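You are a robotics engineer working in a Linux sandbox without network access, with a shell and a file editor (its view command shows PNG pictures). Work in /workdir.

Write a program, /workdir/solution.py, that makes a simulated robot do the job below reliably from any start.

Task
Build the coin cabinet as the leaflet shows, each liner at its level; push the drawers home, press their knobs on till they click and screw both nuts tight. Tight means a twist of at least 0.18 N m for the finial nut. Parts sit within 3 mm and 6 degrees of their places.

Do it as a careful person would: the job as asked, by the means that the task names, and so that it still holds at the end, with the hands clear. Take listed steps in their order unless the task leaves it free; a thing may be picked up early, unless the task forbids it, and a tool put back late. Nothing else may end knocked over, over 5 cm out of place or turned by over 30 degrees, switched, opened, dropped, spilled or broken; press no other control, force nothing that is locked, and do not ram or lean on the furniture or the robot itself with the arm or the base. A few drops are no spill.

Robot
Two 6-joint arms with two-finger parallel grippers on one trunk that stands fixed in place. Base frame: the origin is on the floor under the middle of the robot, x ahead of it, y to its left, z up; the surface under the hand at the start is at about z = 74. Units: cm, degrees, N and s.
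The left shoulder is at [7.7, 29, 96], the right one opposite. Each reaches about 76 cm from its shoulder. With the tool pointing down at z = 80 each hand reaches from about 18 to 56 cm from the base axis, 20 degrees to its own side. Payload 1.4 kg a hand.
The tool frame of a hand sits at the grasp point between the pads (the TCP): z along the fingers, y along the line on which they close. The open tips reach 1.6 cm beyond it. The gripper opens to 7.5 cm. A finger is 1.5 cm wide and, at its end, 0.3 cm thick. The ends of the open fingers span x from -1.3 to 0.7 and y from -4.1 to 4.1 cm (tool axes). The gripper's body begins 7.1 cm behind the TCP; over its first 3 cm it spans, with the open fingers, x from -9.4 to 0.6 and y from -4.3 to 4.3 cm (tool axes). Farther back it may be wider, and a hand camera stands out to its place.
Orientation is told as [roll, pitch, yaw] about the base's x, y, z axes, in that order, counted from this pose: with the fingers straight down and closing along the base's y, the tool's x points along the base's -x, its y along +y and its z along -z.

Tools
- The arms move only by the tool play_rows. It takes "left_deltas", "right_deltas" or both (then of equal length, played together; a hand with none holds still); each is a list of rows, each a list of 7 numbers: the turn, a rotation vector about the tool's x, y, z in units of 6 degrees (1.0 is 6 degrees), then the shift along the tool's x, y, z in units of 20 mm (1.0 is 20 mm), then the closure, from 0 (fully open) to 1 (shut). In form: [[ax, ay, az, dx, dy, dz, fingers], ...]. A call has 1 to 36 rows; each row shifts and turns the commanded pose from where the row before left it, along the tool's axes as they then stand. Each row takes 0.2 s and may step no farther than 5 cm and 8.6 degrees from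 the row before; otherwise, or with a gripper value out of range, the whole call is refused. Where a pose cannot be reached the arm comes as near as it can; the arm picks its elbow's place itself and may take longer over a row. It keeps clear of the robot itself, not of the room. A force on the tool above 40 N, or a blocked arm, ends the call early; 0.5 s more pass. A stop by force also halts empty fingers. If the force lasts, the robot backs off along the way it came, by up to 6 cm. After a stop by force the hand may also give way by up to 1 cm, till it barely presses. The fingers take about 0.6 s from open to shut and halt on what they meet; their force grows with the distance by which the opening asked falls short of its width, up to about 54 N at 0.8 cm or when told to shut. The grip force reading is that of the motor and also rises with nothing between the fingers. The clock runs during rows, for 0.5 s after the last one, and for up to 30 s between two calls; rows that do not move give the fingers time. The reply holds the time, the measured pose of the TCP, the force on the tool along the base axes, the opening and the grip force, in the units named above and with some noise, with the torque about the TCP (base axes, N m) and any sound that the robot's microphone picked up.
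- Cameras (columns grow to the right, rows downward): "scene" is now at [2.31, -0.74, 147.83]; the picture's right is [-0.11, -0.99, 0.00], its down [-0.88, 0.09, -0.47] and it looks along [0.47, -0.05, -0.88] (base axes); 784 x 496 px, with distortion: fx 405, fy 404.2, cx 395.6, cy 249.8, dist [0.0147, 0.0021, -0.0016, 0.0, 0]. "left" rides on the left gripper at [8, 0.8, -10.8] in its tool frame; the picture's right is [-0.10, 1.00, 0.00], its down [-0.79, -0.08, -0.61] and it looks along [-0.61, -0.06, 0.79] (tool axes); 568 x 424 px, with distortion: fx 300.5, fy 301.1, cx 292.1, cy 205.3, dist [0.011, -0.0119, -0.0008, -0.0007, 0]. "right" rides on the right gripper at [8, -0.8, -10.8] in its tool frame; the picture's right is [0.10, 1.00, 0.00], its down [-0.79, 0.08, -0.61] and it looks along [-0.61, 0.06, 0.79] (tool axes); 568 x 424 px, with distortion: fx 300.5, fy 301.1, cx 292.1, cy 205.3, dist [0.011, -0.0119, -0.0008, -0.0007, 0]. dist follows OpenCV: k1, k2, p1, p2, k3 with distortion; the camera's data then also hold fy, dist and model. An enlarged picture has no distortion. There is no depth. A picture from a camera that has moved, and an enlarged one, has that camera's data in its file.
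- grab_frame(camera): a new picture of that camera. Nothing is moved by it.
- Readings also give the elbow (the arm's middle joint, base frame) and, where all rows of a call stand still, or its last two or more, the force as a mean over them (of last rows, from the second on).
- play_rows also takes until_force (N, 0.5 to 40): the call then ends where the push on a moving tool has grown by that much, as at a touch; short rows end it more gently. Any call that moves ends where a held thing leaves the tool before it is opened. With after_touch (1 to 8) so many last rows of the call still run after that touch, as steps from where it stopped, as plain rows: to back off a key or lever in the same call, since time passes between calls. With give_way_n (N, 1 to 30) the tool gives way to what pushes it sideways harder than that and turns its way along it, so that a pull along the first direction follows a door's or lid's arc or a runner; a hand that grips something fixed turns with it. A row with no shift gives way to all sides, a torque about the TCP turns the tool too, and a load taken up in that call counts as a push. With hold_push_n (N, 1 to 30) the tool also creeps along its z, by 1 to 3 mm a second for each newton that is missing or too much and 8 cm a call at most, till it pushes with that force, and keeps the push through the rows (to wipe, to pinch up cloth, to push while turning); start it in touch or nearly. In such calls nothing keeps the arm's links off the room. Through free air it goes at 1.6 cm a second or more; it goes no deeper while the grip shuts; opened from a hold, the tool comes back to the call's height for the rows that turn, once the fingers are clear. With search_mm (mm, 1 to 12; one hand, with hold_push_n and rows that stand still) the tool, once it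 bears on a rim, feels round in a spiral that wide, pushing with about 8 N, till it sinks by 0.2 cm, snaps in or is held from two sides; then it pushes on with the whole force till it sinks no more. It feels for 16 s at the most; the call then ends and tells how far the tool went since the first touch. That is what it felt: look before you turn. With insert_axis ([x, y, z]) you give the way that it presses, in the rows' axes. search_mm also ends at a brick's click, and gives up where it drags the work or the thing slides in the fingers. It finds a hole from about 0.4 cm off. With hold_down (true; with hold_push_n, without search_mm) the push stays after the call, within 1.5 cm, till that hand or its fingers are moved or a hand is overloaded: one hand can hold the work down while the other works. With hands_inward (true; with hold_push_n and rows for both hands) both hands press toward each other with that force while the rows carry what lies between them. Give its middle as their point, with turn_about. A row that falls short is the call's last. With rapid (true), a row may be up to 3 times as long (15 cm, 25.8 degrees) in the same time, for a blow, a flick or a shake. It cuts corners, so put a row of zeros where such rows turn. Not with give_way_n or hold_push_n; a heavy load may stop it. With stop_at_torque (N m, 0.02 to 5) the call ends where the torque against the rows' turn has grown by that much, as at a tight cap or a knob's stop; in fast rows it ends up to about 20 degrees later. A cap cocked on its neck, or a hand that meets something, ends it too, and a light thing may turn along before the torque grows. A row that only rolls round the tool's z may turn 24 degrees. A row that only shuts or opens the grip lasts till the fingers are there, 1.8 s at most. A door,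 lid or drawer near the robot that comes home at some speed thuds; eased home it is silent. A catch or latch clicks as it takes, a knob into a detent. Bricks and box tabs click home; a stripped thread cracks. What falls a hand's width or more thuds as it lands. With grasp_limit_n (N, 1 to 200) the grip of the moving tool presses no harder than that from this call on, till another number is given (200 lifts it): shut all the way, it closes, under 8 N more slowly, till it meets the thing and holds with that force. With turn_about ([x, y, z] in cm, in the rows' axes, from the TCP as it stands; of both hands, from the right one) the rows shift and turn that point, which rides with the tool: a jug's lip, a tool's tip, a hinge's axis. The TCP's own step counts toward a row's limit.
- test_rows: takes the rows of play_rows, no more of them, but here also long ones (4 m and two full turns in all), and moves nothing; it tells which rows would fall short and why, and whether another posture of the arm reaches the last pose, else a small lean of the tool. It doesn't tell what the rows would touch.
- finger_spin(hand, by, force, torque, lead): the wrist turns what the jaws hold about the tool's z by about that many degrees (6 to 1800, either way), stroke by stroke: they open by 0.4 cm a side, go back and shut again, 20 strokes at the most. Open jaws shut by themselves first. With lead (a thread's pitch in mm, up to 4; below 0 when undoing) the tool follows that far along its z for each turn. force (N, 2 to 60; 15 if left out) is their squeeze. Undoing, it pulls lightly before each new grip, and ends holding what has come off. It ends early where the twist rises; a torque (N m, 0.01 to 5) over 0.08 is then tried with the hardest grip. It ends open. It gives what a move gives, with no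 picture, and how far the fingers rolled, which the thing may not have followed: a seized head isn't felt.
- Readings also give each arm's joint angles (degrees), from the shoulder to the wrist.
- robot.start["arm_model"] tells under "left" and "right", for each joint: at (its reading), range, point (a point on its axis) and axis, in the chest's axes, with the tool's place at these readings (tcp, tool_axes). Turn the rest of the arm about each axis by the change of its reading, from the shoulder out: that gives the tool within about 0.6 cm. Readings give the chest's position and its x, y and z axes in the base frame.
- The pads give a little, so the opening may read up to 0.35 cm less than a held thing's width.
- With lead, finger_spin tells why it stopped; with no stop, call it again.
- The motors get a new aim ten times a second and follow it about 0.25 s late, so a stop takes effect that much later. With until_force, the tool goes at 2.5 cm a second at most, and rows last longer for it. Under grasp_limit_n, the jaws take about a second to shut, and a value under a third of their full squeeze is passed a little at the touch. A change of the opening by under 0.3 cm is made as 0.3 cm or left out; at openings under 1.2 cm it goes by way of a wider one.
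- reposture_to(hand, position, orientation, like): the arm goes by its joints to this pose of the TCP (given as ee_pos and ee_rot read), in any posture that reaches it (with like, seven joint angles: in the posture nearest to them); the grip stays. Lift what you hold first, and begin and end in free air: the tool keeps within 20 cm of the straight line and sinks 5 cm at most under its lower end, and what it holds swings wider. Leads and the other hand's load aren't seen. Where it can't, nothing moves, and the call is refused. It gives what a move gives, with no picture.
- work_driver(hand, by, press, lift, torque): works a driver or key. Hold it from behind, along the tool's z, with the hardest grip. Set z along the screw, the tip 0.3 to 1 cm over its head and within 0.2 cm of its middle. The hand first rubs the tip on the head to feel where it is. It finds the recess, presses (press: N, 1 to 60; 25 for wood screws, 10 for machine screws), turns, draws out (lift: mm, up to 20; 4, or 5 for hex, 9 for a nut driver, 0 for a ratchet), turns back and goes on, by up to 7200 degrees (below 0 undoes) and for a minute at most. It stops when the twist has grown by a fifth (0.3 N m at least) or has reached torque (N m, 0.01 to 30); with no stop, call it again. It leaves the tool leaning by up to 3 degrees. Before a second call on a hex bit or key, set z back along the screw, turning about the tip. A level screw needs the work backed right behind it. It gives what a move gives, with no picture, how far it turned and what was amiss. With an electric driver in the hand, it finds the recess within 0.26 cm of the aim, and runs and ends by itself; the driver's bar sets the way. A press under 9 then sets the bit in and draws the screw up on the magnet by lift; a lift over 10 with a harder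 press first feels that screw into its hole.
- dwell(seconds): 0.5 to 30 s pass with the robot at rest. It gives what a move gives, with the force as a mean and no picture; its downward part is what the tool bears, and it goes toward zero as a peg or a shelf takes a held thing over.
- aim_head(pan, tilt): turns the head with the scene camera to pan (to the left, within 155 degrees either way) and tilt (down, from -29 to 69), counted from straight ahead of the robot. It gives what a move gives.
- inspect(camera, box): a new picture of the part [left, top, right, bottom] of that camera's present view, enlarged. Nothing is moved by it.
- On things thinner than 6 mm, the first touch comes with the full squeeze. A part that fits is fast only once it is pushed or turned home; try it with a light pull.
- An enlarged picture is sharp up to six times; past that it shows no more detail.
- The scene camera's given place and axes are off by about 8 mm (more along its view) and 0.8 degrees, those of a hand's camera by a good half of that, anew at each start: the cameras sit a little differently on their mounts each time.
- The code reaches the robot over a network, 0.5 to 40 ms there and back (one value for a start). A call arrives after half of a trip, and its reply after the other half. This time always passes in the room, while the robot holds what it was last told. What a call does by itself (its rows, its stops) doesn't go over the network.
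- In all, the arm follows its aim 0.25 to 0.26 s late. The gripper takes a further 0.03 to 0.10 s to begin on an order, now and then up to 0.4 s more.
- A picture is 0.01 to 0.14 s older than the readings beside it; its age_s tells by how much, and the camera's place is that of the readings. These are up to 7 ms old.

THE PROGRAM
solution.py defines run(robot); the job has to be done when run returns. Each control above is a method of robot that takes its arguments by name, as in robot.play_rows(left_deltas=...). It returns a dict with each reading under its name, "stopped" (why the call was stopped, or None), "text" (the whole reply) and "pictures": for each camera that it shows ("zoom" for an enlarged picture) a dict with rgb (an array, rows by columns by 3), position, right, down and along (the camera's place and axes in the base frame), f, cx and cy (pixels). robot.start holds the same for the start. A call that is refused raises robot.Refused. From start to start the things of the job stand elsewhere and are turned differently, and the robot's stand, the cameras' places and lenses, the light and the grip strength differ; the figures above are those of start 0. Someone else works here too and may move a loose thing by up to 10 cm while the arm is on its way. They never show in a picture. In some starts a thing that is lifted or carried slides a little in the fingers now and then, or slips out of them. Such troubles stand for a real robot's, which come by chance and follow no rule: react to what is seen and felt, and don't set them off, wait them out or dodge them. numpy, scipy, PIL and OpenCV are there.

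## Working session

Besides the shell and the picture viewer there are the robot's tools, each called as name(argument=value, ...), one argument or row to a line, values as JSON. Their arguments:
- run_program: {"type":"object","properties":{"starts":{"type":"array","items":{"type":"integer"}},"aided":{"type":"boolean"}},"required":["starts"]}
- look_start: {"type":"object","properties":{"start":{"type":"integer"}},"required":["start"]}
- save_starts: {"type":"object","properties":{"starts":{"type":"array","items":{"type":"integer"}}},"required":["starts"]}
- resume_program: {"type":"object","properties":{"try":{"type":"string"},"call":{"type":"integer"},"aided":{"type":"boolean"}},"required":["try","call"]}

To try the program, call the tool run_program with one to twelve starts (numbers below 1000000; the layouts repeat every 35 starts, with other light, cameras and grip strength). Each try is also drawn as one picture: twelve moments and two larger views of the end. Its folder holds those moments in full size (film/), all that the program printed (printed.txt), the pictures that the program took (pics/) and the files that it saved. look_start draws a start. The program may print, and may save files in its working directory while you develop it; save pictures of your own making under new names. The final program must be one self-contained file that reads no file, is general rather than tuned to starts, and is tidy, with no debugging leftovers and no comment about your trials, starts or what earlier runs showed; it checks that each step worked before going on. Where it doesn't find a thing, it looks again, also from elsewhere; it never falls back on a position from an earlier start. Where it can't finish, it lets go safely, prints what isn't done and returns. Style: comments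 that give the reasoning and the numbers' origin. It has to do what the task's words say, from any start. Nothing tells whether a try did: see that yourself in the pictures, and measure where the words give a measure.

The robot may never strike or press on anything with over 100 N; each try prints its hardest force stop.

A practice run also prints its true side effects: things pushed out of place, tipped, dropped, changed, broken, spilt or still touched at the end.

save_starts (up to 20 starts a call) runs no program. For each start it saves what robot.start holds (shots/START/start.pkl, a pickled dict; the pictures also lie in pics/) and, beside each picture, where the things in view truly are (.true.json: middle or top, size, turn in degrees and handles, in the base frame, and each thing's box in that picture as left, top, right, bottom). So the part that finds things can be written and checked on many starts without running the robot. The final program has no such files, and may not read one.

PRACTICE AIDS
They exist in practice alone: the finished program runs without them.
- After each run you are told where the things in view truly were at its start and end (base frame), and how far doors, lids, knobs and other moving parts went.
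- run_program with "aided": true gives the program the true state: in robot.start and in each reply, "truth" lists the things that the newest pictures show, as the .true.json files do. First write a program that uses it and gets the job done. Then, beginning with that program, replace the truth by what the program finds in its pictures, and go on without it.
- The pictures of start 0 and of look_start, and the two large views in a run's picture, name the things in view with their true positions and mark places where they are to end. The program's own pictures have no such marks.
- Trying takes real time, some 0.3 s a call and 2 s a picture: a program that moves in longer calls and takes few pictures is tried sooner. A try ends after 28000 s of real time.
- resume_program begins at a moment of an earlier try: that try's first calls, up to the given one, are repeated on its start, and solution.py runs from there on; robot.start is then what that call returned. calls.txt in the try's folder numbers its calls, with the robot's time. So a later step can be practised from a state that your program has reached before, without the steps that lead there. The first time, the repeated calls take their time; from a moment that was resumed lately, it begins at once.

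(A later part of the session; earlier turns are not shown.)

```bash
cd /workdir; cat src/e_find.py src/f_plan.py
```

```text
# ---------------------------------------------------------------------------
# Finding things with no idea where they are: the head's pictures are redrawn as seen from
# straight above, and each part's upper face is tried at every place and turn.
# ---------------------------------------------------------------------------
MAP_CORNER, MAP_SIZE, MAP_STEP, POOL = np.array([12.0, -64.0]), (720, 1280), 0.1, 4
# Colours as log(red / green), log(blue / green) and log(green), less those of the table top,
# which takes out the light's and the camera's cast.
COLOURS = {'mahogany': (0.37, 0.0, -0.72), 'tray': (-0.13, 0.2, 0.0), 'green': (-0.76, -0.05, -0.27),
           'red': (0.73, 0.19, -0.9), 'blue': (-0.53, 0.75, -0.57), 'orange': (0.34, -0.47, -0.38)}
# For each kind: the height of the face that is searched for, and its colour.
FACES = {'left tray': (TRAY_HEIGHT, 'tray'), 'right tray': (TRAY_HEIGHT, 'tray'), 'plinth': (PLINTH_HEIGHT, 'mahogany'),
         'top': (TOP_THICKNESS, 'mahogany'), 'left side': (SIDE_HEIGHT, 'mahogany'), 'right side': (SIDE_HEIGHT, 'mahogany'),
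         'back': (11.5, None), 'drawer': (1.2, None), 'board': (4.0, 'mahogany'),
         **{colour: (0.55, colour) for colour in WELL_RADII}}


def log_colour(rgb):
    red, green, blue = np.moveaxis(np.log(np.asarray(rgb, np.float32) + 4), -1, 0)
    return np.stack([red - green, blue - green, green], -1)


def likeness(colour, name):
    return np.exp(-0.5 * (((colour - np.float32(COLOURS[name])) / np.float32((0.1, 0.1, 0.5))) ** 2).sum(-1))


def cell_of(xy):
    return (np.asarray(xy)[..., :2] - MAP_CORNER) / MAP_STEP


def fill_hull(image, pixels, value=1):
    """Paint the convex hull of (column, row) points."""
    hull = cv2.convexHull(np.rint(np.clip(pixels, -5000, 5000) * 8).astype(np.int32))
    cv2.fillConvexPoly(image, hull, value, cv2.LINE_8, 3)


class Overview:
    """The head camera's pictures of the whole table, coarsest first."""

    def __init__(self, views):
        self.views, self.eye = views, views[0].camera.world[:3, 3]
        self.maps, self.table = {}, 0
        colour = self.from_above(TABLE_Z)[::5, ::5].reshape(-1, 3)
        wood = (colour[:, 0] > 0.15) & (colour[:, 0] < 0.55) & (colour[:, 1] < -0.25) & (colour[:, 2] > 4.2)
        self.maps, self.table = {}, np.median(colour[wood], 0)

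    def from_above(self, level):
        level = round(level, 1)
        if level not in self.maps:
            # The way from the table into a picture is smooth: it is worked out at every 8th cell.
            cells = np.moveaxis(np.mgrid[3.5:MAP_SIZE[0]:8, 3.5:MAP_SIZE[1]:8], 0, -1)
            points = np.dstack([cells * MAP_STEP + MAP_CORNER, np.full(cells.shape[:2], level)])
            rgb = np.zeros(MAP_SIZE + (3,), np.uint8)
            for view in self.views:
                pixels = cv2.resize(view.project(points)[0].astype(np.float32), MAP_SIZE[::-1])
                shown = cv2.remap(view.usable, pixels, None, cv2.INTER_NEAREST) > 0
                np.copyto(rgb, view.sample(view.rgb, pixels), where=shown[..., None])
            self.maps[level] = np.where(rgb.any(2, keepdims=True), log_colour(rgb) - self.table, np.float32(0))
        return self.maps[level]

    def flattened(self, points, level):
        """The cells, as (column, row), on which points fall in the view from above."""
        return cell_of(self.eye + (points - self.eye) * ((level - self.eye[2]) / (points[:, 2:] - self.eye[2])))[:, ::-1]

    def layers(self, level, material):
        """Pooled maps of edges in 8 directions, then of the material, then of its absence."""
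        colour = self.from_above(level)
        smooth = cv2.GaussianBlur(colour * np.float32((1.5, 1.5, 1)), (0, 0), 1.0)
        dx, dy = (cv2.Sobel(smooth, -1, *order, scale=1 / 8) for order in ((0, 1), (1, 0)))
        xx, yy, xy = ((a * b) @ np.ones(3, np.float32) for a, b in ((dx, dx), (dy, dy), (dx, dy)))
        layers = []
        for k in range(8):
            c, s = math.cos(k * np.pi / 8), math.sin(k * np.pi / 8)
            across, along = s * s * xx - 2 * s * c * xy + c * c * yy, c * c * xx + 2 * s * c * xy + s * s * yy
            edge = np.clip((np.sqrt(np.abs(across)) - np.sqrt(np.abs(along)) - 0.015) / 0.04, 0, 1)
            layers.append(cv2.dilate(edge, np.ones((7, 7))))
        like = cv2.blur(likeness(colour, material), (5, 5)) if material else 0 * xx
        return np.rint(100 * np.array(layers + [like, 1 - like])[:, ::POOL, ::POOL]).astype(np.int16)

    def guesses(self, kind, foot, yaws, count, near=None):
        """The poses at which the kind's upper face matches best, within near = (point, radius)."""
        shape, (height, material) = SHAPES[kind], FACES[kind]
        on_face = np.flatnonzero(np.abs(shape.points[:, 2] - height) < 1e-6)
        on_face = on_face[np.linspace(0, len(on_face) - 1, 90).astype(int)]
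        lo, hi = shape.points[on_face, :2].min(0), shape.points[on_face, :2].max(0)
        inset = np.minimum(0.8, (hi - lo) / 2)
        rim = np.array([(a, b) for a in np.linspace(0, 1, 9) for b in np.linspace(0, 1, 9) if {a, b} & {0, 1}])
        spots = np.vstack([shape.points[on_face, :2], lo + inset + rim * (hi - lo - 2 * inset), lo - 0.8 + rim * (hi - lo + 1.6)])
        headings = np.arctan2(shape.along[on_face, 1], shape.along[on_face, 0])
        pad = 66
        layers = np.pad(self.layers(foot + height, material), ((0, 0), (pad, pad), (pad, pad)))
        rows, columns = np.array(MAP_SIZE) // POOL
        scores = np.zeros((len(yaws), rows, columns), np.int16)
        for score, yaw in zip(scores, np.radians(yaws)):
            cells = np.rint(spots @ turn(yaw * EZ)[:2, :2].T / (MAP_STEP * POOL)).astype(int) + pad
            which = np.r_[np.rint((headings + yaw) * 8 / np.pi).astype(int) % 8, [8] * len(rim), [9] * len(rim)]
            for k, (i, j) in zip(which, cells):
                score += layers[k, i:i + rows, j:j + columns]
        places = np.moveaxis(np.mgrid[:rows, :columns], 0, -1) * MAP_STEP * POOL + MAP_CORNER
        if near is not None:
            scores[:, np.linalg.norm(places - near[0][:2], axis=-1) > near[1]] = 0
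        found = []
        for _ in range(count):
            k, i, j = np.unravel_index(scores.argmax(), scores.shape)
            found.append(flat_pose(*places[i, j], foot, yaws[k]))
            scores[np.abs(wrap(yaws - yaws[k])) < 15, max(i - 4, 0):i + 5, max(j - 4, 0):j + 5] = 0
        return found

    def coloured(self, part):
        """Whether a liner has its own colour; the other parts are told apart by their shapes."""
        if part.kind not in WELL_RADII:
            return True
        spots = [(x, y, 0.55) for x in (-3.5, -0.8, 0.8, 3.5) for y in (-4.5, -1.7, 1.7, 4.5)]
        view = self.views[0]
        colour = log_colour(view.sample(view.rgb, view.project(at(part.world, spots))[0])) - self.table
        return max(WELL_RADII, key=lambda name: likeness(colour, name).sum()) == part.kind

    def brass(self, level, known):
        """How much each cell looks like brass: as red as the table, far less blue, and not dark."""
        colour = cv2.GaussianBlur(self.from_above(level), (0, 0), 0.8)
        mask = np.clip((-colour[..., 1] - 0.15) / 0.2, 0, 1) * np.clip((0.3 - colour[..., 0]) / 0.08, 0, 1)
        mask *= colour[..., 2] > -1.2
        # The glints are white; they lie inside the patches.
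        mask = cv2.morphologyEx(mask, cv2.MORPH_CLOSE, cv2.getStructuringElement(cv2.MORPH_ELLIPSE, (7, 7)))
        for body in known:
            for lo, hi in zip(body.shape.lo, body.shape.hi):
                fill_hull(mask, self.flattened(at(body.world, corners(lo - 0.1, hi + 0.1)), level), 0)
        return mask

    def silhouette(self, body, level, corner, size):
        patch = np.zeros(size, np.float32)
        ring = np.array([(math.cos(a), math.sin(a), 0) for a in np.linspace(0, 2 * np.pi, 16, endpoint=False)])
        rings = [self.flattened(at(body.world, r * ring + z * EZ), level) - corner[::-1] for z, r in body.shape.profile]
        for a, b in zip(rings, rings[1:]):
            fill_hull(patch, np.vstack([a, b]))
        return patch

    def explain(self, mask, level, body):
        """Shift a round part onto the brass near it. Returns how well they agree, from 0 to 1."""
        corner = np.rint(self.flattened(at(body.T, [(0, 0, 0.8)]), level)[0, ::-1]).astype(int) - 30
        patch = self.silhouette(body, level, corner, (61, 61))
        window = cv2.getRectSubPix(mask, (77, 77), tuple(float(c) for c in corner[::-1] + 30))
        # Brass just outside of the silhouette speaks against it as much as a gap inside.
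        halo = cv2.dilate(patch, cv2.getStructuringElement(cv2.MORPH_ELLIPSE, (13, 13))) - patch
        inside, outside = (cv2.matchTemplate(window, image, cv2.TM_CCORR) for image in (patch, halo))
        _, agreement, _, (j, i) = cv2.minMaxLoc(inside / (patch.sum() + outside))
        body.T = shifted(body.T, (np.array([i, j, 8]) - 8) * MAP_STEP)
        return agreement


def sheet_corners(view, table):
    """The leaflet's corners in the picture, clockwise from the top left: the topmost large white patch."""
    colour = log_colour(cv2.blur(view.rgb, (2, 2))) - table
    white = (colour[..., 1] > 0.25) & (colour[..., 2] > -0.1) & (np.abs(colour[..., 0] + 0.15) < 0.2) & (view.usable > 0)
    white = cv2.morphologyEx(white.astype(np.uint8), cv2.MORPH_OPEN, np.ones((3, 3)))
    outlines = cv2.findContours(cv2.dilate(white, np.ones((2, 2))), cv2.RETR_EXTERNAL, cv2.CHAIN_APPROX_SIMPLE)[0]
    large = [o for o in outlines if cv2.contourArea(o) > 3000]
    if not large:
        return None
    hull = cv2.convexHull(min(large, key=lambda o: o[:, 0, 1].min()))
    quad = cv2.approxPolyN(hull.astype(np.float32), 4).reshape(4, 2)
    return quad[np.argsort(np.arctan2(*(quad - quad.mean(0)).T[::-1]))]


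# The leaflet is an A3 sheet that leans back by 30 degrees. The parts boxes of its steps 4 to 7
# show each level's liner at these places, in cm from the top left corner.
SHEET, SHEET_LEAN = (42.0, 29.7), 30
LINER_ICONS = ((29.2, 3.9), (37.3, 3.9), (4.9, 12.6), (13.0, 12.6))


def liner_order(view, quad):
    """The liners' colours from the lowest drawer up; quad holds the sheet's corners in the view."""
    H = cv2.getPerspectiveTransform(np.float32([(0, 0), (1, 0), (1, 1), (0, 1)]) * np.float32(SHEET), np.float32(quad))
    # Hue and strength of the printed colours against the white paper, as in log_colour.
    prints = {'green': (-0.7, -0.2), 'red': (1.0, 0.0), 'blue': (-0.5, 0.55), 'orange': (0.55, -0.7)}
    match = []
    for icon in LINER_ICONS:
        spots = np.dstack(np.meshgrid(np.linspace(-1.1, 0.9, 21), np.linspace(-0.8, 0.8, 17))) + icon
        colour = log_colour(view.sample(view.rgb, cv2.perspectiveTransform(spots, H))).reshape(-1, 3)
        tint = colour[:, :2] - np.median(colour[:, :2], 0)
        tint = tint[np.argsort(-np.linalg.norm(tint, axis=1))[:25]].mean(0)
        match.append(unit(list(prints.values())) @ unit(tint))
    levels, colours = linear_sum_assignment(match, maximize=True)
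    sure = np.array(match)[levels, colours].min() > 0.6
    return [list(prints)[k] for k in colours] if sure else None
# ---------------------------------------------------------------------------
# Keeping clear: the arm is a cloud of balls (x, y, z, radius), the room a set of boxes.
# The hand's sizes come from the data sheet and from its outline in the head's camera.
# ---------------------------------------------------------------------------
FULL_OPENING, FINGERTIP = 7.5, 1.6
# A finger is a wedge with a flat inner face. Per z of the tool: x from, x to, thickness.
FINGER = np.array([(-6.5, -9.4, 1.0, 2.7), (-5, -9.2, 0.9, 2.4), (-4, -6.2, 0.85, 2.0), (-3, -4.6, 0.8, 1.5),
                   (-1.5, -3.2, 0.72, 0.9), (0, -2.1, 0.68, 0.55), (FINGERTIP, -0.8, 0.65, 0.3)])
TRAVEL_MARGIN = 1.3     # cm; the soft arm trails its path by up to a centimetre
JOINT_REACH = np.array([0.75, 0.75, 0.65, 0.4, 0.3, 0.2])    # cm that a degree of each joint moves the hand


def finger_balls():
    balls = []
    for z in 1.45 - np.cumsum(np.r_[0, np.linspace(0.3, 0.8, 14)]):
        lo, hi, thickness = (np.interp(z, FINGER[:, 0], FINGER[:, k]) for k in (1, 2, 3))
        r = thickness / 2
        balls += [(x, r, z, r) for x in spaced(lo + r, hi - r, max(0.5, 1.5 * r))]
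        if r > 0.4:
            balls += [(x, thickness - 0.2, z, 0.2) for x in (lo + 0.2, hi - 0.2)]
    return np.array(balls)


def palm_balls():
    rail = [(x, y, -7.5, 1.25) for x in spaced(-8.5, 0.2, 1.5) for y in spaced(-3.6, 3.6, 1.5)]
    motor = [(-4.4, 0, z, 3.1) for z in (-10.5, -12.5, -14.5)] + [(-8.2, y, -9.6, 1.7) for y in both(0.7)]
    camera = [(x, 0, -12.3, 1.9) for x in (0, 2.2, 4.4, 6.6)] + [(9.0, y, -12.1, 2.1) for y in both(0.8)]
    return np.array(rail + motor + camera)


FINGER_BALLS, PALM_BALLS = finger_balls(), palm_balls()
# The links' balls as weights on the skeleton's points, and their radii with a margin.
LINK_WEIGHTS = np.vstack([np.linspace(a, b, n + 1)[1:] for a, b, n in zip(np.eye(5), np.eye(5)[1:], (6, 7, 2, 1))])
LINK_RADII = np.repeat([5.0, 4.8, 4.2, 4.0], (6, 7, 2, 1))
# The robot's own parts: the plate that carries the arms, the head's mast and the arms' feet. The robot cuts
# a move short where these balls round the hand would meet them; the sizes are those that test_rows tells.
PLATE, MAST = ((-25, 16.5), both(43.6), (79, 86.5)), ((-10, 9), both(9), (60, 155))
TRUNK = Body('trunk', slab(*PLATE))
for spans in (MAST, ((-1, 13), (23, 37), (86, 103)), ((-1, 13), (-37, -23), (86, 103))):
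    TRUNK.shape.solid(*spans)
GUARD_BALLS = np.array([(x, k * y, z, r) for k in both(1) for x, y, z, r in (
    (0, 3.6, 1.8, 1.2), (-1.1, 3.4, -2, 2.6), (-0.6, 5.1, -5.5, 2.2), (-7.2, 4.1, -6.6, 3.2), (-4.5, 0, -11.8, 2.8), (8.4, 0, -12, 2.1))])


def hand_balls(opening):
    finger = FINGER_BALLS + (0, opening / 2, 0, 0)
    return np.vstack([finger, finger * (1, -1, 1, 1), PALM_BALLS])


def skin(body, frame):
    """Points on the faces of the body's boxes, as balls in the given frame."""
    points = []
    for lo, hi in zip(body.shape.lo, body.shape.hi):
        grid = np.stack(np.meshgrid(*[spaced(a, b, 1.2) for a, b in zip(lo, hi)]), -1).reshape(-1, 3)
        points.append(grid[((grid == lo) | (grid == hi)).any(1)])
    points = at(inv(frame) @ body.world, np.vstack(points))
    return np.c_[points, np.zeros(len(points))]


def placed(balls, T):
    """The balls' centres at each of the poses, as (poses, balls, 3)."""
    return balls[:, :3] @ np.swapaxes(T[:, :3, :3], 1, 2) + T[:, None, :3, 3]


def clearance(centres, radii, bodies, cap=TRAVEL_MARGIN):
    """For each set of centres, the least gap between its balls and the bodies, up to cap."""
    points, radius = centres.reshape(-1, 3), np.tile(radii, len(centres))
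    low, high = np.ascontiguousarray(points.T) - radius - cap, np.ascontiguousarray(points.T) + radius + cap
    lowest, highest = low.min(1), high.max(1)
    gaps = np.full(len(points), cap)
    for body in bodies:
        T = body.world
        box = at(T, body.shape.corners)
        lo, hi = box.min(0), box.max(0)
        if np.all(lowest < hi) and np.all(highest > lo):
            near = np.flatnonzero(np.all(low < hi[:, None], 0) & np.all(high > lo[:, None], 0))
            if len(near):
                distance = box_distance(at(inv(T), points[near]), body.shape.lo, body.shape.hi).min(1)
                gaps[near] = np.minimum(gaps[near], distance - radius[near])
    return gaps.reshape(centres.shape[:2]).min(1)


class Limb:
    """An arm's geometry, with what the cameras have shown about the errors of its readings.

    The errors are a twist of the arm's base (cm, radians), a fixed offset of each joint and a
    second offset of each that changes as the arm moves (degrees). Postures are readings.
    """
    DRIFT = np.array([0.08, 0.12, 0.12, 0.35, 0.35, 0.35])

    def __init__(self, side):
        self.side, self.base = side, np.array([6.0, 30.0 * side, 96.0])
        self.errors = np.zeros(18)
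        self.doubt = block_diag(spread((1.2, 1.2, 0.6), 0.8), np.diag(np.r_[[0.5] * 3, [2.5] * 3, self.DRIFT] ** 2))
        self.q, self.opening, self.other = np.zeros(6), FULL_OPENING, None
        # After mishaps: how much more room the trunk is given (cm), and the postures in which they came about.
        self.shyness, self.taboos = 0.0, []

    def mounting(self, errors):
        return nudged(pose(self.base), errors[:6]) @ pose(-self.base)

    def forward(self, q, errors=None):
        """The skeleton's points and the tool's pose as they truly are at the readings q."""
        errors = self.errors if errors is None else errors
        joints, T = skeleton(q + errors[6:12] + errors[12:], self.base)
        return at(self.mounting(errors), joints), self.mounting(errors) @ T

    def backward(self, T):
        return posture(inv(self.mounting(self.errors)) @ T, self.base, self.errors[6:12] + self.errors[12:])

    def balls(self):
        """The whole arm where it is now, without the small balls of the fingers' upper corners."""
        joints, T = self.forward(self.q)
        hand = hand_balls(self.opening)
        hand = hand[hand[:, 3] != 0.2]
        return np.vstack([at(T, hand[:, :3]), LINK_WEIGHTS @ joints]), np.r_[hand[:, 3], LINK_RADII]

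    def room(self, q, bodies, opening, cargo=None, wary=True):
        """The clearance at each posture from the bodies and, if wary, from the other arm."""
        joints, T = self.forward(q)
        hand = hand_balls(opening) if cargo is None else np.vstack([hand_balls(opening), cargo])
        centres, radii = np.hstack([placed(hand, T), LINK_WEIGHTS @ joints]), np.r_[hand[:, 3], LINK_RADII]
        room = np.minimum(clearance(centres, radii, bodies), clearance(placed(GUARD_BALLS, T), GUARD_BALLS[:, 3] + self.shyness, [TRUNK]))
        if wary:
            theirs, sizes = self.other.balls()
            reach = radii + sizes.max() + TRAVEL_MARGIN
            i, j = np.nonzero(np.all((centres > theirs.min(0) - reach[:, None]) & (centres < theirs.max(0) + reach[:, None]), 2))
            if len(i):
                np.minimum.at(room, i, (cdist(centres[i, j], theirs) - sizes).min(1) - radii[j] - 0.7)
        return room

    def unlucky(self, q):
        """How much each posture is like those in which the present step has failed, 1 for each that it equals."""
        return sum(np.exp(-np.sum(((q - taboo) / (10, 10, 10, 20, 20, 20)) ** 2, -1)) for taboo in self.taboos) + 0 * q[..., 0]

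    def route(self, goal, bodies, opening, cargo=None, upright=None):
        """Postures that lead from here to the goal through free air, or None.

        upright is a direction in the tool's frame that has to stay within 25 degrees of straight up.
        """
        ends = np.array([self.q, goal])
        end_places, end_room = self.forward(ends)[1][:, :3, 3], self.room(ends, bodies, opening, cargo)

        def free(q):
            T = self.forward(q)[1]
            # The full margin is asked for only away from the two ends, which may be tight.
            need = np.minimum((end_room + slope * cdist(T[:, :3, 3], end_places)).min(1), margin) - 0.05
            level = upright is None or (T[:, 2, :3] @ upright > math.cos(math.radians(25)))
            return (self.room(q, bodies, opening, cargo) >= need) & level

        def advance(a, b):
            """The farthest posture on the way from a to b that can be come to, and whether it is b."""
            q = spaced(a * JOINT_REACH, b * JOINT_REACH, 0.8) / JOINT_REACH
            for i in range(1, len(q), 12):
                good = free(q[i:i + 12])
                if not good.all():
                    return q[max(0, i + good.argmin() - 3)], False
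            return b, True

        def grow(tree, target):
            """A tree is a list of ways from its root; the one that ends nearest to the target is carried on."""
            way = tree[cdist([target * JOINT_REACH], [w[-1] * JOINT_REACH for w in tree]).argmin()]
            end, arrived = advance(way[-1], target)
            if np.abs(end - way[-1]).max() > 0.1:
                tree += [way + [(way[-1] + end) / 2], way + [(way[-1] + end) / 2, end]]
                way = tree[-1]
            return way, arrived

        def sample(scatter):
            """A posture near the straight way, with the hand drawn back and raised."""
            while True:
                q = ends[0] + np.clip(rng.uniform(-0.3, 1.3), 0, 1) * (ends[1] - ends[0]) + scatter * rng.normal(size=6)
                T = self.forward(q)[1]
                if upright is not None:
                    T[:3, :3] = shortest_turn(T[:3, :3] @ upright, EZ) @ T[:3, :3]
                inward = unit((self.base - T[:3, 3]) * (1, 1, 0))
                q, slack = self.backward(shifted(T, rng.random(3) ** 2 @ [22 * EZ, -10 * T[:3, 2], 15 * inward]))
                if slack > 2 or rng.random() < 0.02:
                    return np.clip(q, JOINT_LOW + 2, JOINT_HIGH - 2)

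        slope, margin = 0.2, TRAVEL_MARGIN
        if advance(*ends)[1]:
            return ends
        # Two trees grow from the ends, by turns toward a random posture and toward each other.
        rng, trees = np.random.default_rng(0), [[[q]] for q in ends]
        for i in range(600):
            if i == 80:
                slope, margin = 0.05, 0.7 * TRAVEL_MARGIN
            mine = grow(trees[i % 2], sample(min(i / 6, 25)))[0]
            theirs, met = grow(trees[1 - i % 2], mine[-1])
            if met:
                rest, way = (mine + theirs[::-1])[::1 - 2 * (i % 2)], [ends[0]]
                while len(rest) > 1:
                    rest = rest[next(k for k in range(len(rest) - 1, 0, -1) if k == 1 or advance(rest[0], rest[k])[1]):]
                    way.append(rest[0])
                return np.array(way)
        return None
```

```bash
cd /workdir; cat src/g_arm.py
```

```text
# ---------------------------------------------------------------------------
# Driving an arm
# ---------------------------------------------------------------------------
TIPS = ((0, 0, FINGERTIP), (0, 0, -2), (-2, 0, 0))      # points that span the pads


class Trouble(Exception):
    """Something did not go as planned; the step may be tried again."""


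def finger_outline():
    """The edges of the open fingers that the hand's own camera sees against the room."""
    s = Shape()
    s.step = 0.1
    inner = [(-3.933, 0, -3), (-2.987, 0, -1.5), (-2.06, 0, 0), (-0.652, 0, 1.6), (0.519, 0, 1.6)]
    outer = [(0.519 + 0.046 * (FINGERTIP - z), y, z) for z, y in
             ((1.6, 0.203), (0.3, 0.412), (-1, 0.557), (-2.3, 0.981), (-3.6, 1.481), (-4.9, 1.949))]
    for hand, chain in itertools.product(both(1), (inner, outer)):
        points = (np.array(chain) + (0, 3.805, 0)) * (1, hand, 1)
            s.edge(a, b)
    return s


def read_pose(reply, name):
    R = Rotation.from_euler('xyz', reply[name + '_ee_rot'], degrees=True).as_matrix()
    return pose(reply[name + '_ee_pos'], R @ np.diag([-1.0, 1, -1]))


class Arm(Limb):
    # N m for each degree by which a joint is held off its aim, from pressing on the table.
    STIFFNESS = np.array([5.0, 6.0, 5.0, 0.5, 0.32, 0.19])

    def __init__(self, robot, name, side):
        super().__init__(side)
        self.robot, self.name, self.closure = robot, name, 0.0
        self.held, self.grip, self.heard = None, None, ''
        self.tool = Body(name + ' hand')
        self.q = self.aim = posture(read_pose(robot.start, name), self.base)[0]
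        self.read(robot.start)
        # The camera's true place on the hand shows in where it sees the fingers.
        picture = robot.start['pictures'][name]
        self.camera = Body(name + ' camera', None, inv(read_pose(robot.start, name)) @ camera_pose(picture),
                           spread(0.5, 0.5), self.tool)
        dark = np.clip(picture['rgb'].max(2, keepdims=True), 55, 120).repeat(3, 2)
        fit([View({**picture, 'rgb': dark}, self.camera)], [Body('fingers', finger_outline(), parent=self.tool)],
            [self.camera], [])

    def read(self, reply):
        q = posture(read_pose(reply, self.name), self.base)[0]
        kept = np.r_[np.ones(12), np.full(6, math.exp(-np.abs(q - self.q) @ JOINT_REACH / 40))]
        self.errors = self.errors * kept
        self.doubt = self.doubt * np.outer(kept, kept) + np.diag((1 - kept ** 2) * np.r_[np.zeros(12), self.DRIFT ** 2])
        self.q, self.opening = q, reply[self.name + '_opening']
        self.force = np.array(reply.get(self.name + '_mean force', reply[self.name + '_wrist_force']))
        self.torque = np.array(reply[self.name + '_torque'])
        self.tool.T = self.forward(q)[1]

    def expect(self):
        """Make ready for a fit: how unsure the hand's pose is. Returns its slopes by the errors."""
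        T = self.tool.T = self.forward(self.q)[1]
        J = np.array([gap(self.forward(self.q, self.errors + 1e-4 * e)[1], T) for e in np.eye(18)]).T / 1e-4
        self.doubt[12:, 12:] += np.diag((0.25 * self.DRIFT) ** 2)
        self.tool.cov = J @ self.doubt @ J.T
        return J

    def learn(self, J):
        """Carry the pose that a fit found for the hand over into the errors (a Kalman step)."""
        gain = self.doubt @ J.T @ np.linalg.inv(self.tool.cov)
        self.errors = self.errors + gain @ gap(self.tool.T, self.forward(self.q)[1])
        self.doubt = self.doubt - gain @ (self.tool.cov - self.tool.found_cov) @ gain.T
        self.tool.T = self.forward(self.q)[1]

    def view(self, points=None):
        """A picture from the hand's camera, enlarged round the points if there are any."""
        if points is None:
            view = self.wide = View(self.robot.grab_frame(camera=self.name)['pictures'][self.name], self.camera)
        else:
            view = enlarged(self.robot, self.name, self.wide, points)
        solids = [corners((-9.4, -4.5, -8.5), (1.1, 4.5, -6.5))]
        for hand, pair in itertools.product(both(1), zip(FINGER, FINGER[1:])):
            solids.append([(x, hand * (self.opening / 2 + y), z) for z, lo, hi, t in pair for x in (lo, hi) for y in (0, t)])
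        for solid in solids:
            view.cover(at(self.tool.T, solid))
        view.usable = cv2.erode(view.usable, np.ones((5, 5)))
        view.cover_balls(*self.other.balls())
        return view

    def rows(self, aims):
        T = skeleton(np.vstack([self.aim, aims]), self.base)[1]
        steps = [inv(A) @ B for A, B in zip(T, T[1:])]
        self.aim = np.array(aims[-1])
        return [[float(v) for v in (*np.degrees(rotvec(D)) / 6, *D[:3, 3] / 2, self.closure)] for D in steps]

    def holds(self):
        """Whether the fingers are still as far apart as the held part is wide; the pads give by up to 0.35 cm."""
        return self.held is not None and self.opening > max(self.grip.width - 0.4, self.grip.width / 3)

    def heed(self, reply):
        """Take in the readings after a move. Returns why it was stopped, if it was."""
        self.read(reply)
        self.other.read(reply)
        self.heard += str(reply.get('heard', ''))
        # A row that is out of reach also ends the call.
        stopped = reply['stopped'] or next((f'fell short in {why}' for key, why in reply.items() if 'out of reach' in key), None)
        if stopped:
            self.aim = self.q
            self.shyness += 0.5 * ("robot's body" in stopped)
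        return stopped

    def play(self, aims, **options):
        """Run through the aims, one a row. A stop is trouble, unless the held part has only shifted in the fingers."""
        while len(aims):
            stopped, done = self.heed(self.robot.play_rows(**{self.name + '_deltas': self.rows(aims[:36])}, **options)), 36
            if stopped:
                row = re.search(r'row (\d+).*left the tool', stopped)
                if not (row and self.holds()):
                    raise Trouble(f'the {self.name} arm {stopped}')
                done = int(row[1])
            aims = np.vstack([self.paced([aims[done - 1]], 6), *aims[done:]]) if stopped else aims[done:]

    def twist(self, way, torque):
        """Turn through the postures, one a row, from where the hand is. Returns whether the torque grew by so much."""
        self.aim = way[0]
        stopped = self.heed(self.robot.play_rows(**{self.name + '_deltas': self.rows(way[1:])}, stop_at_torque=torque))
        if stopped and 'torque' not in stopped:
            raise Trouble(f'the {self.name} arm {stopped}')
        return bool(stopped)

    def paced(self, way, speed, start=None):
        """Aims, one a row, that run from the present aim through the postures at speed (cm/s)."""
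        way = np.vstack([self.aim if start is None else start, way])
        fine = np.vstack([way[:1]] + [np.linspace(a, b, 2 + int(np.abs(b - a).max()))[1:] for a, b in zip(way, way[1:])])
        T = skeleton(fine, self.base)[1]
        shift = np.linalg.norm(np.diff(T[:, :3, 3], axis=0), axis=1)
        angle = np.degrees(Rotation.from_matrix(T[1:, :3, :3] @ np.swapaxes(T[:-1, :3, :3], 1, 2)).magnitude())
        # A row lasts 0.2 s and may turn by 8.6 degrees. The first and last rows are shorter.
        clock = np.r_[0, np.cumsum(np.maximum(shift / (0.2 * speed), angle / min(8, speed)) + 1e-9)]
        for n in itertools.count(1):
            share = np.minimum(1, np.minimum(np.arange(1, n + 1), np.arange(n, 0, -1)) / 2.5)
            if share.sum() >= clock[-1]:
                times = np.cumsum(share) * clock[-1] / share.sum()
                return np.array([np.interp(times, clock, joint) for joint in fine.T]).T

    def follow(self, way, speed=18):
        """Run through the postures in free air, slowing down at each so as not to cut its corner."""
        # At rest in free air a joint stays within its friction of the aim; if not, the aim is misjudged.
        if np.any(np.abs(self.aim - self.q) > (0.7, 0.9, 0.9, 1.5, 1.5, 1.5)):
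            self.aim = self.q
        aims = np.vstack([self.aim] + [self.paced([b], speed, a) for a, b in zip([self.aim, *way], way)])
        try:
            self.play(aims[1:])
        except Trouble:
            # The way that it came is known to be free.
            k = (np.abs(aims - self.q) @ JOINT_REACH).argmin()
            if k > 1 and (self.holds() or not self.held):
                self.play(self.paced(aims[max(k - 4, 0):k - 1][::-1], 6))
            raise

    def relax(self):
        """Take the aim back to where the arm is, so that it presses on nothing."""
        self.play(self.paced([self.q], 6))

    def reach(self, poses):
        q, slack = self.backward(np.array(poses))
        if np.min(slack) < -1:
            raise Trouble(f'the {self.name} arm cannot reach there')
        return q

    def slide(self, T, speed=6):
        """Go straight to the pose, keeping the lag by which the arm now trails its aim."""
        self.play(self.paced(self.reach(line(self.tool.T, T)) + self.aim - self.q, speed))

    def miss(self, T, points):
        """How far the worst of the points (in the tool's frame) lies from where T would put it."""
        return np.linalg.norm(at(T, points) - at(self.tool.T, points), axis=1).max()

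    def settle(self, T, points=TIPS, within=0.07, tries=6):
        """Creep onto the pose. The joints stick and slip by a millimetre, so this takes a few goes."""
        if self.miss(T, points) > 5:
            raise Trouble(f'the {self.name} hand is far from where it should be')
        if self.miss(T, points) > 0.5:
            self.slide(T)
        for _ in range(tries):
            if self.miss(T, points) < within:
                break
            self.play(self.paced([self.aim + 0.7 * (self.reach(T) - self.q)], 6))

    def lead(self, force, point):
        """By how much the aim has to lead for the hand to exert the force (N) at a point."""
        T, local = self.tool.T, at(inv(self.tool.T), point)
        moves = (at_many(self.forward(self.q + 1e-3 * np.eye(6))[1], local) - at(T, local)) / math.radians(1e-3)
        return moves @ force / 100 / self.STIFFNESS

    def softness(self, direction, point):
        """By how many cm the point gives way for each newton along the direction."""
        ahead = self.forward(self.q + self.lead(direction, point))[1]
        return (at(ahead @ inv(self.tool.T), point) - point) @ direction

    def open_to(self, opening, **options):
        self.closure = float(np.clip(1 - opening / FULL_OPENING, 0, 1))
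        self.play([self.aim], **options)


def at_many(T, point):
    return T[:, :3, :3] @ point + T[:, :3, 3]


def enlarged(robot, name, view, points):
    """A new picture of that part of the view in which the points lie."""
    pixels = np.clip(view.project(np.asarray(points))[0], 0, view.size)
    middle, span = (pixels.max(0) + pixels.min(0)) / 2, np.ptp(pixels, axis=0)
    # Enlarging stays sharp up to six times.
    half = view.size * np.clip((span / view.size).max() + 0.02, 1 / 6, 1) / 2
    middle = np.clip(middle, half, view.size - half)
    box = [int(c) for c in (*(middle - half), *(middle + half))]
    return View(robot.inspect(camera=name, box=box)['pictures']['zoom'], view.camera)
```

```bash
cd /workdir; cat src/h_bench.py
```

```text
# ---------------------------------------------------------------------------
# The bench: what lies where, kept up to date by looking
# ---------------------------------------------------------------------------
class Part(Body):
    way_out = None      # how to draw it out of a seat in which it has stuck
    doubted = False     # a close look has not shown it where it should be
    clicked = False

    def __init__(self, kind, name=None):
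        super().__init__(name or kind, SHAPES[kind])
        self.kind, self.found = kind, False

    @property
    def middle(self):
        return at(self.world, self.shape.corners.mean(0))


def lying(x, y, z, yaw):
    """The pose of a knob that lies on the level z, its pin pointing along yaw."""
    return flat_pose(x, y, z + 0.9, yaw) @ pose((0.55, 0, 0), rot(EY, -90))


def resting(shift, angle):
    """The doubt in the pose of a thing that stands flat on something."""
    return spread((shift, shift, 0.04), (0.3, 0.3, angle))


# The trays have places for these kinds: the tray, then x, y, z and turn on it.
SIDE_HOLDERS = ('left tray', [(10.0, y, TRAY_HEIGHT, yaw) for y in both(9) for yaw in both(90)])
HOLDERS = {'left side': SIDE_HOLDERS, 'right side': SIDE_HOLDERS, 'back': ('left tray', [(15.2, 0, TRAY_HEIGHT, 0)]),
           'drawer': ('left tray', [(x, y, TRAY_HEIGHT, 0) for x in (-15.97, -3.57) for y in both(7.5)]),
           'top': ('right tray', [(10.8, 7.2, TOP_REST, 0)]), 'board': ('right tray', [(15.25, -9.54, TRAY_HEIGHT, 0)])}
KNOWN, ON_TABLE = resting(0.1, 0.4), spread((0.1, 0.1, 0.005), (0.03, 0.03, 0.4))
SEEN = 0.7      # the share of its visible outline that a part must show to count as being there


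class Bench:
    def __init__(self, robot):
        self.robot = robot
        self.arms = self.left, self.right = Arm(robot, 'left', 1), Arm(robot, 'right', -1)
        self.left.other, self.right.other = self.right, self.left
        self.head, self.wide, self.order = Body('head camera', T=camera_pose(robot.start['pictures']['scene'])), None, None
        self.holders, self.homes, self.between, self.views = [], {}, None, []
        self.trays = {kind: Part(kind) for kind in ('left tray', 'right tray')}
        self.plinth, self.back, self.top, self.board = (Part(kind) for kind in ('plinth', 'back', 'top', 'board'))
        self.sides = [Part('left side'), Part('right side')]
        self.liners = {colour: Part(colour, colour + ' liner') for colour in WELL_RADII}
        self.drawers, self.knobs, self.nuts = ([Part(kind, f'{kind} {i + 1}') for i in range(n)]
                                               for kind, n in (('drawer', 4), ('knob', 4), ('nut', 2)))
        self.parts = [*self.liners.values(), self.top, self.plinth, *self.sides, self.back, *self.drawers,
                      self.board, *self.nuts, *self.knobs]
        self.fixtures = {'table': Body('table', slab((0, 120), both(100), (TABLE_Z - 10, TABLE_Z))),
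                         'plate': Body('plate', slab(*PLATE)), 'mast': Body('mast', slab(*MAST))}

    def things(self, *but):
        """All that stands on the table and whose place is known."""
        return [p for p in [*self.trays.values(), *self.parts] if all(b.found and b not in but for b in p.lineage())]

    def family(self, body):
        """The body and all that is built into it or stands on it."""
        return [body] + [p for p in self.parts if p.found and body in p.lineage()[1:]]

    def obstacles(self, *but):
        return self.things(*but) + list(self.fixtures.values())

    def level_at(self, point):
        """The height of what a thing lies on at this point: a tray or the table."""
        for tray in self.trays.values():
            if tray.found and np.all(np.abs(at(inv(tray.T), point)[:2]) < tray.shape.hi[0, :2]):
                return TABLE_Z + TRAY_HEIGHT
        return TABLE_Z

    def head_view(self, points=None):
        if points is None:
            view = self.wide = View(self.robot.grab_frame(camera='scene')['pictures']['scene'], self.head)
        else:
            view = enlarged(self.robot, 'scene', self.wide, points)
        for arm in self.arms:
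            view.cover_balls(*arm.balls())
        view.cover(corners((0, -44, PLATE[2][1]), (PLATE[0][1] + 0.3, 44, PLATE[2][1])))
        return view

    def turn_head(self, pan, tilt):
        """What is known of how the head's camera sits on its mount holds for any turn of the head."""
        before = camera_pose(self.robot.grab_frame(camera='scene')['pictures']['scene'])
        self.robot.aim_head(pan=pan, tilt=tilt)
        after = camera_pose(self.robot.grab_frame(camera='scene')['pictures']['scene'])
        self.head.T = after @ inv(before) @ self.head.T

    def overview(self):
        """The whole table, and the part within the arms' reach in twelve enlarged pieces."""
        wide = self.head_view()
        pixels = np.clip(wide.project(corners((17, -56, 75), (72, 58, 88)))[0], 0, wide.size)
        columns, rows = (np.linspace(lo, hi, n + 1) for lo, hi, n in zip(pixels.min(0), pixels.max(0), (4, 3)))
        return Overview([wide] + [self.head_view(wide.on_level(corners(lo, hi), TABLE_Z)) for lo, hi in (
            ((columns[i], rows[j]), (columns[i + 1], rows[j + 1])) for i in range(4) for j in range(3))])

    def spot(self, part, starts, overview, doubt=(0.4, 4), enough=SEEN):
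        """Fit the part from each of the poses and keep the best fit, if it is good enough."""
        others, family, best, before = self.things(part), self.family(part), None, part.T
        for T in starts:
            part.T, part.cov = T, resting(*doubt)
            outline = at(T, part.shape.corners)
            if len({self.level_at(corner) for corner in outline}) > 1:
                # It may lean on a tray's edge.
                part.cov = spread((doubt[0], doubt[0], 0.35), (2, 2, doubt[1]))
            views = sorted(overview.views[1:] or overview.views, key=lambda v: -v.shows(v.project(outline)[0]).sum())
            views = overview.views[:1] if part in self.trays.values() else views[:2]
            share, count = support(fit(views, family, [part], others + family), family)
            crowded = any(np.linalg.norm(p.middle - part.middle) < 1.4 + 3 * (p.kind == part.kind == 'drawer') for p in others)
            log('   spot', part.name, part.T[:3, 3], round(yaw_of(part.T)), round(share, 2), count, crowded)  #DBG
            if share > enough and count >= 12 and not crowded and overview.coloured(part):
                # Each sample that finds no edge outweighs three that do.
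                merit = count * (1 - 3 * (1 - share) / share)
                if best is None or merit > best[0]:
                    best = (merit, part.T)
                    part.share = share  #DBG
        part.found = best is not None
        part.T, part.cov = best[1] if best else before, part.cov * 0.1 + KNOWN
        return part.found

    def search(self, part, overview):
        """Look for a flat or upright part: first in its holder, then anywhere."""
        near = None
        if part.kind in HOLDERS and self.trays[HOLDERS[part.kind][0]].found:
            tray, places = HOLDERS[part.kind]
            starts = [self.trays[tray].T @ flat_pose(*place) for place in places]
            # The drawers are alike and are numbered as they lie; the sides' holders are compared.
            groups = [[T] for T in starts] if part.kind == 'drawer' else [starts]
            if any(self.spot(part, group, overview, (0.15, 1.5)) for group in groups):
                return True
            near = (starts[0][:3, 3], 32)
        yaws = np.arange(0, 360 if part.kind in ('top', 'drawer') else 180, 5)
        for count in (4, 12):
            starts = []
            for T in overview.guesses(part.kind, TABLE_Z + 0.4, yaws, count, near):
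                # The guess lies right in the picture; slide it along its ray onto what it stands on.
                face = at(T, FACES[part.kind][0] * EZ)
                rise = self.level_at(at(T, part.shape.corners.mean(0))) - T[2, 3]
                starts.append(shifted(T, (face - overview.eye) * rise / (face - overview.eye)[2]))
            if part.kind in ('left side', 'right side', 'board'):
                starts += [T @ flat_pose(0, 0, 0, 180) for T in starts]
            if self.spot(part, starts, overview):
                return True
        return False

    def search_brass(self, overview):
        """Explain the patches of brass by the nuts and knobs that are still missing."""
        level = TABLE_Z + 1.6
        mask = overview.brass(level, [p for p in self.things() if p not in self.trays.values()])
        holders = [self.trays['right tray'].T @ pose((x, y, TRAY_HEIGHT + 0.68)) for x, y in KNOB_HOLDERS]
        while missing := [p for p in self.nuts + self.knobs if not p.found]:
            _, most, _, (j, i) = cv2.minMaxLoc(cv2.GaussianBlur(mask, (0, 0), 7))
            if most < 0.45:
                return
            ray = np.r_[MAP_CORNER + np.array([i, j]) * MAP_STEP, level] - overview.eye
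            foot = self.level_at(overview.eye + ray)
            x, y, _ = overview.eye + ray * (foot + 1.0 - overview.eye[2]) / ray[2]
            options = [('nut', flat_pose(x, y, foot, 0))] + [('knob', lying(x, y, foot, yaw)) for yaw in range(0, 360, 15)]
            options += [('knob', T) for T in holders if math.hypot(T[0, 3] - x, T[1, 3] - y) < 0.8]
            ranked = []
            for kind, T in options:
                probe = Body(kind, SHAPES[kind], T)
                # Where a holder explains the patch about as well, the knob stands in it.
                ranked.append((overview.explain(mask, level, probe) + 0.04 * (kind == 'knob' and T[2, 2] > 0.9), probe))
            ranked.sort(key=lambda entry: -entry[0])
            best, probe = ranked[0]
            log('  brass', round(x, 1), round(y, 1), [(p.name, '%.2f' % a, p.T[:3, 2].round(1)) for a, p in ranked[:3]])  #DBG
            part = next((p for p in missing if p.kind == probe.name), None)
            starts = [p.T for agreement, p in ranked[:5] if p.name == probe.name and agreement > best - 0.04]
            if part and best > 0.55 and self.spot(part, starts, overview, (0.05, 4), 0.4):
                patch = overview.silhouette(part, level, np.zeros(2), MAP_SIZE)
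                mask[cv2.dilate(patch, np.ones((5, 5))) > 0] = 0
            else:
                cv2.circle(mask, (j, i), 10, 0, -1)

    def calibrate(self, views, seen):
        """The parts' known sizes and levels tell the true height and tilt of the head's camera."""
        self.head.cov = spread((0.01, 0.01, 1.2), (0.8, 0.8, 0.01))
        for part in seen:
            part.cov = part.cov + spread((1.5, 1.5, 0), (0, 0, 1))
        fit(views, seen, [self.head] + seen, seen, [])
        self.head.cov = spread(0.15, 0.1)
        for part in seen:
            part.cov = KNOWN
        log('calibrated', gap(self.head.T, self.head_given) * (1, 1, 1, 57, 57, 57))  #DBG

    def find_trays(self, overview):
        """The trays, which have to be known first. The liners and the top show where the right one is."""
        kit = [*self.liners.values(), self.top]
        for part in kit:
            foot = TABLE_Z + (TOP_REST if part is self.top else TRAY_HEIGHT)
            part.T = overview.guesses(part.kind, foot, np.arange(0, 360 if part is self.top else 180, 5), 1)[0]
            part.cov = spread((0.3, 0.3, 0.3), (0.5, 0.5, 2))
        for views in (overview.views[:1], overview.views[1:]):
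            self.calibrate(views, kit)
        overview = Overview(overview.views)
        near, likely = (np.mean([p.middle for p in kit], 0), 15), self.top.T @ inv(flat_pose(*HOLDERS['top'][1][0]))
        for tray, riders in zip(reversed(self.trays.values()), ([self.top, self.board], [self.back, *self.drawers])):
            # A tray's own outline is faint, so what it usually holds is fitted with it.
            for i, part in enumerate(riders):
                places = HOLDERS[part.kind][1]
                part.T, part.parent, part.found = flat_pose(*places[i % len(places)]), tray, True
            starts = overview.guesses(tray.kind, TABLE_Z, np.arange(-5, 6), 5, near)
            self.spot(tray, [flat_pose(*likely[:2, 3], TABLE_Z, yaw_of(likely)), *starts], overview, (0.4, 1), 0.35)
            tray.cov = resting(0.4, 1)
            fit(overview.views[1:], [tray, *riders], [tray], [tray, *riders])
            for part in riders:
                part.parent, part.found = None, False
            # The left tray stands level with the right one.
            likely = tray.T @ pose((0, 56.5, 0))
            near = (likely[:3, 3], 5)
        for tray in self.trays.values():
            self.holders.append(Body('holders', Shape(), parent=tray))
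            for lo, hi in zip(tray.shape.lo[1:], tray.shape.hi[1:]):
                self.holders[-1].shape.solid(*zip(lo, hi))
        return overview

    def note_trays(self):
        """Remember where the trays belong. The wall is 34.5 cm to the right of the right one's middle;
        it gets 2.5 cm more, since the wrist is bulkier sideways than its balls."""
        self.homes = {tray: tray.T for tray in self.trays.values()}
        left, right = self.homes.values()
        self.between = nudged(left, gap(right, left) / 2)
        self.fixtures['wall'] = Body('wall', slab(both(70), (-60, -32), (0, 100)), right)

    def read_leaflet(self, overview):
        quad = sheet_corners(overview.views[0], overview.table)
        if quad is None:
            return
        right, left = overview.views[0].on_level(quad[2:], TABLE_Z)
        across = unit(left - right)
        T = pose((left + right) / 2, np.c_[np.cross(across, EZ), across, EZ] @ rot(EY, SHEET_LEAN))
        self.fixtures['leaflet'] = Body('leaflet', slab((-0.8, 8), both(SHEET[0] / 2 + 1), (0, SHEET[1] + 1)), T)
        points = overview.eye + 80 * overview.views[0].rays(quad)
        view = self.head_view(points)
        self.order = liner_order(view, view.project(points)[0])

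    def faces_front(self, part, plate, view):
        """Whether brass shows at this point of the part's front; None if that face is out of sight."""
        point, eye = at(part.world, [plate]), view.camera.world[:3, 3]
        pixel = view.project(point)[0]
        if unit(eye - point[0]) @ part.world[:3, 0] > -0.2 or hidden(point, eye, self.things(part))[0] or not view.shows(pixel)[0]:
            return None
        across = np.linspace(-7, 7, 57)
        blue = log_colour(view.sample(view.rgb, view.project(at(part.world, plate + across[:, None] * EY))[0]))[:, 1]
        # Brass is about 0.55 less blue than the mahogany on both sides of it.
        return np.median(blue[np.abs(across) > 3]) - np.median(blue[np.abs(across) < 1.9]) > 0.2

    def orient_plinth(self):
        """Turn the plinth's frame so that its brass plate is in front. Returns whether that could be seen."""
        view = self.head_view(at(self.plinth.T, corners((-7, -9, 0), (7, 9, 2))))
        for _ in range(2):
            brass = self.faces_front(self.plinth, np.array([-6.68, 0, 0.86]), view)
            if not brass:
                self.plinth.T = self.plinth.T @ flat_pose(0, 0, 0, 180)
            if brass is not None:
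                return True
        return False

    def in_sight(self, part, view):
        """Whether most of the part's upper side is in the picture, and behind no arm and no other thing."""
        lo, hi = (f(at(part.world, part.shape.corners), 0) for f in (np.min, np.max))
        points = lo + (hi - lo) * [(x, y, 1) for x in (0.2, 0.5, 0.8) for y in (0.2, 0.5, 0.8)]
        return np.mean(view.shows(view.project(points)[0]) & ~hidden(points, view.camera.world[:3, 3], self.things(part))) > 0.7

    def find_cabinet(self, overview):
        """Once something stands on the plinth it is looked for as a whole, and stays an obstacle in any case."""
        T = self.plinth.T
        grid = [flat_pose(x, y, 0, yaw) for x in range(-10, 11, 4) for y in range(-10, 11, 4) for yaw in (-20, 0, 20)]
        for starts, doubt in (([T], (0.2, 2)), ([T], (1.2, 8)), ([T @ G for G in grid], (1.5, 8))):
            seen = self.spot(self.plinth, starts, overview if len(starts) == 1 else Overview(overview.views[:1]), doubt)
            self.plinth.found = True
            if seen:
                self.plinth.T = flat_pose(*self.plinth.T[:2, 3], TABLE_Z, yaw_of(self.plinth.T))
                return
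        raise Trouble('the cabinet is not seen')

    def survey(self, overview):
        """Check that the loose parts are where they were last seen, and search for those that are not."""
        first = not all(tray.found for tray in self.trays.values())
        if first:
            self.head_given = self.head.T.copy()  #DBG
            overview = self.find_trays(overview)
        if self.order is None:
            self.read_leaflet(overview)
        for part in self.parts:
            if part is self.plinth and len(self.family(part)) > 1:
                self.find_cabinet(overview)
            elif part.found and part.parent is None and (part.doubted or self.in_sight(part, overview.views[0])):
                part.doubted = False
                if not self.spot(part, [part.T], overview, (0.2, 2), 0.55):
                    self.spot(part, [part.T], overview, (1.2, 8))
        for part in self.parts:
            if not part.found and part.kind in FACES:
                self.search(part, overview)
        if first:
            self.calibrate(overview.views[1:], self.things())
            self.note_trays()
            overview = Overview(overview.views)
        self.search_brass(overview)

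    def look(self, arms, focus, head=None, close=None):
        """Measure the bodies in focus, a dict of their doubts, and the hands' poses with them.

        head and close are points round which the head's and the hands' cameras add an enlarged picture.
        Returns whether all the bodies were seen about where they were expected.
        """
        self.views = []
        for arm in arms:
            self.views += [arm.view()] + ([] if close is None else [arm.view(close)])
        if head is not None:
            self.views.append(self.head_view(head))
        return self.measure(arms, focus)

    def measure(self, arms, focus, enough=0.5):
        """Lay the shapes over the last pictures one by one, then make one scene of what was matched."""
        dump(self, arms, self.views, focus)  #DBG
        things, middle = self.things(), at(arms[0].tool.T, (-3, 0, 3)) if arms else self.plinth.middle
        # The things around steady the hands' poses. What is built into something else moves with it.
        around = [p for p in things if p not in focus and not isinstance(p.shape, Turned)
                  and all(arm in arms or arm.tool not in p.lineage() for arm in self.arms)]
        around.sort(key=lambda p: box_distance(at(inv(p.world), [middle]), *(b[None] for b in p.shape.bounds))[0, 0])
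        # The nearest that show at all are taken, and those that show most in each picture.
        counts = np.array([[Trace(view, p, things, 0).count for p in around] for view in self.views])
        chosen = [*np.flatnonzero(counts.sum(0) > 10)[:6], *(k for row in counts for k in np.argsort(-row)[:2] if row[k] > 10)]
        around = [around[k] for k in dict.fromkeys(chosen)]
        seen, tools = list(focus) + around, [arm.tool for arm in arms]
        free = list(dict.fromkeys([*tools, *focus, *(p.lineage()[-1] for p in seen), self.head]))
        slopes = [arm.expect() for arm in arms]
        doubts = {body: body.cov for body in focus}
        for body, doubt in focus.items():
            body.cov = doubt
        start, tries = [b.T for b in free], []
        standing = [p for p in seen if p.lineage()[-1] not in tools]
        # A tray's outline is faint and the plinth's is often hidden, so what stands on them counts with them.
        groups = [seen] + [self.family(b) if b is self.plinth or b in self.trays.values() else [b] for b in focus]
        # A search can take one edge of a thin part for the other, so it has to prove itself against none.
        for views, wide in ((self.views, True), (self.views, False), (self.views[::-1], True)):
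            set_poses(free, start)
            traces = []
            for view in views:
                eye = view.camera.lineage()[-1]
                searches = [(standing, [eye])] + [([p for p in seen if b in p.lineage()], [
                    b] + [t for t in tools if t is not eye and t in b.lineage()]) for b in focus]
                for t in fit([view], seen, free, things, searches * wide):
                    t.commit()
                    traces.append(t)
            refine(traces, free, start, (40, 15, 6, 3, 2, 2))
            tries.append((np.array([support(traces, group)[0] for group in groups]), [b.T for b in free]))
            if tries[-1][0].min() > 0.87:
                break
        set_poses(free, max(tries, key=lambda entry: np.log(entry[0] + 0.05).sum())[1])
        traces = fit(self.views, seen, free, things, [], start)
        good = all(share > enough and count >= 12 for share, count in (support(traces, group) for group in groups))
        log(' look', snap(self.views, seen, things), good, [round(float(e[0].mean()), 2) for e in tries], *[f'{a.name} {gap(a.tool.T, T) * (1, 1, 1, 57, 57, 57)}' for a, T in zip(arms, start)], *[f'\n      {b.name} {gap(b.T, start[free.index(b)]) * (1, 1, 1, 57, 57, 57)} ' + ' '.join('%.2f/%d' % support([t for t in traces if t.view is v], [b]) for v in self.views) for b in focus], '|', *['%d' % (100 * support(traces, [p])[0]) for p in around])  #DBG
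        for body, doubt in doubts.items():
            body.cov = doubt if not good else ON_TABLE if body is self.plinth else KNOWN
        if good:
            for arm, J in zip(arms, slopes):
                arm.learn(J)
        else:
            set_poses(free, start)
        return good
```

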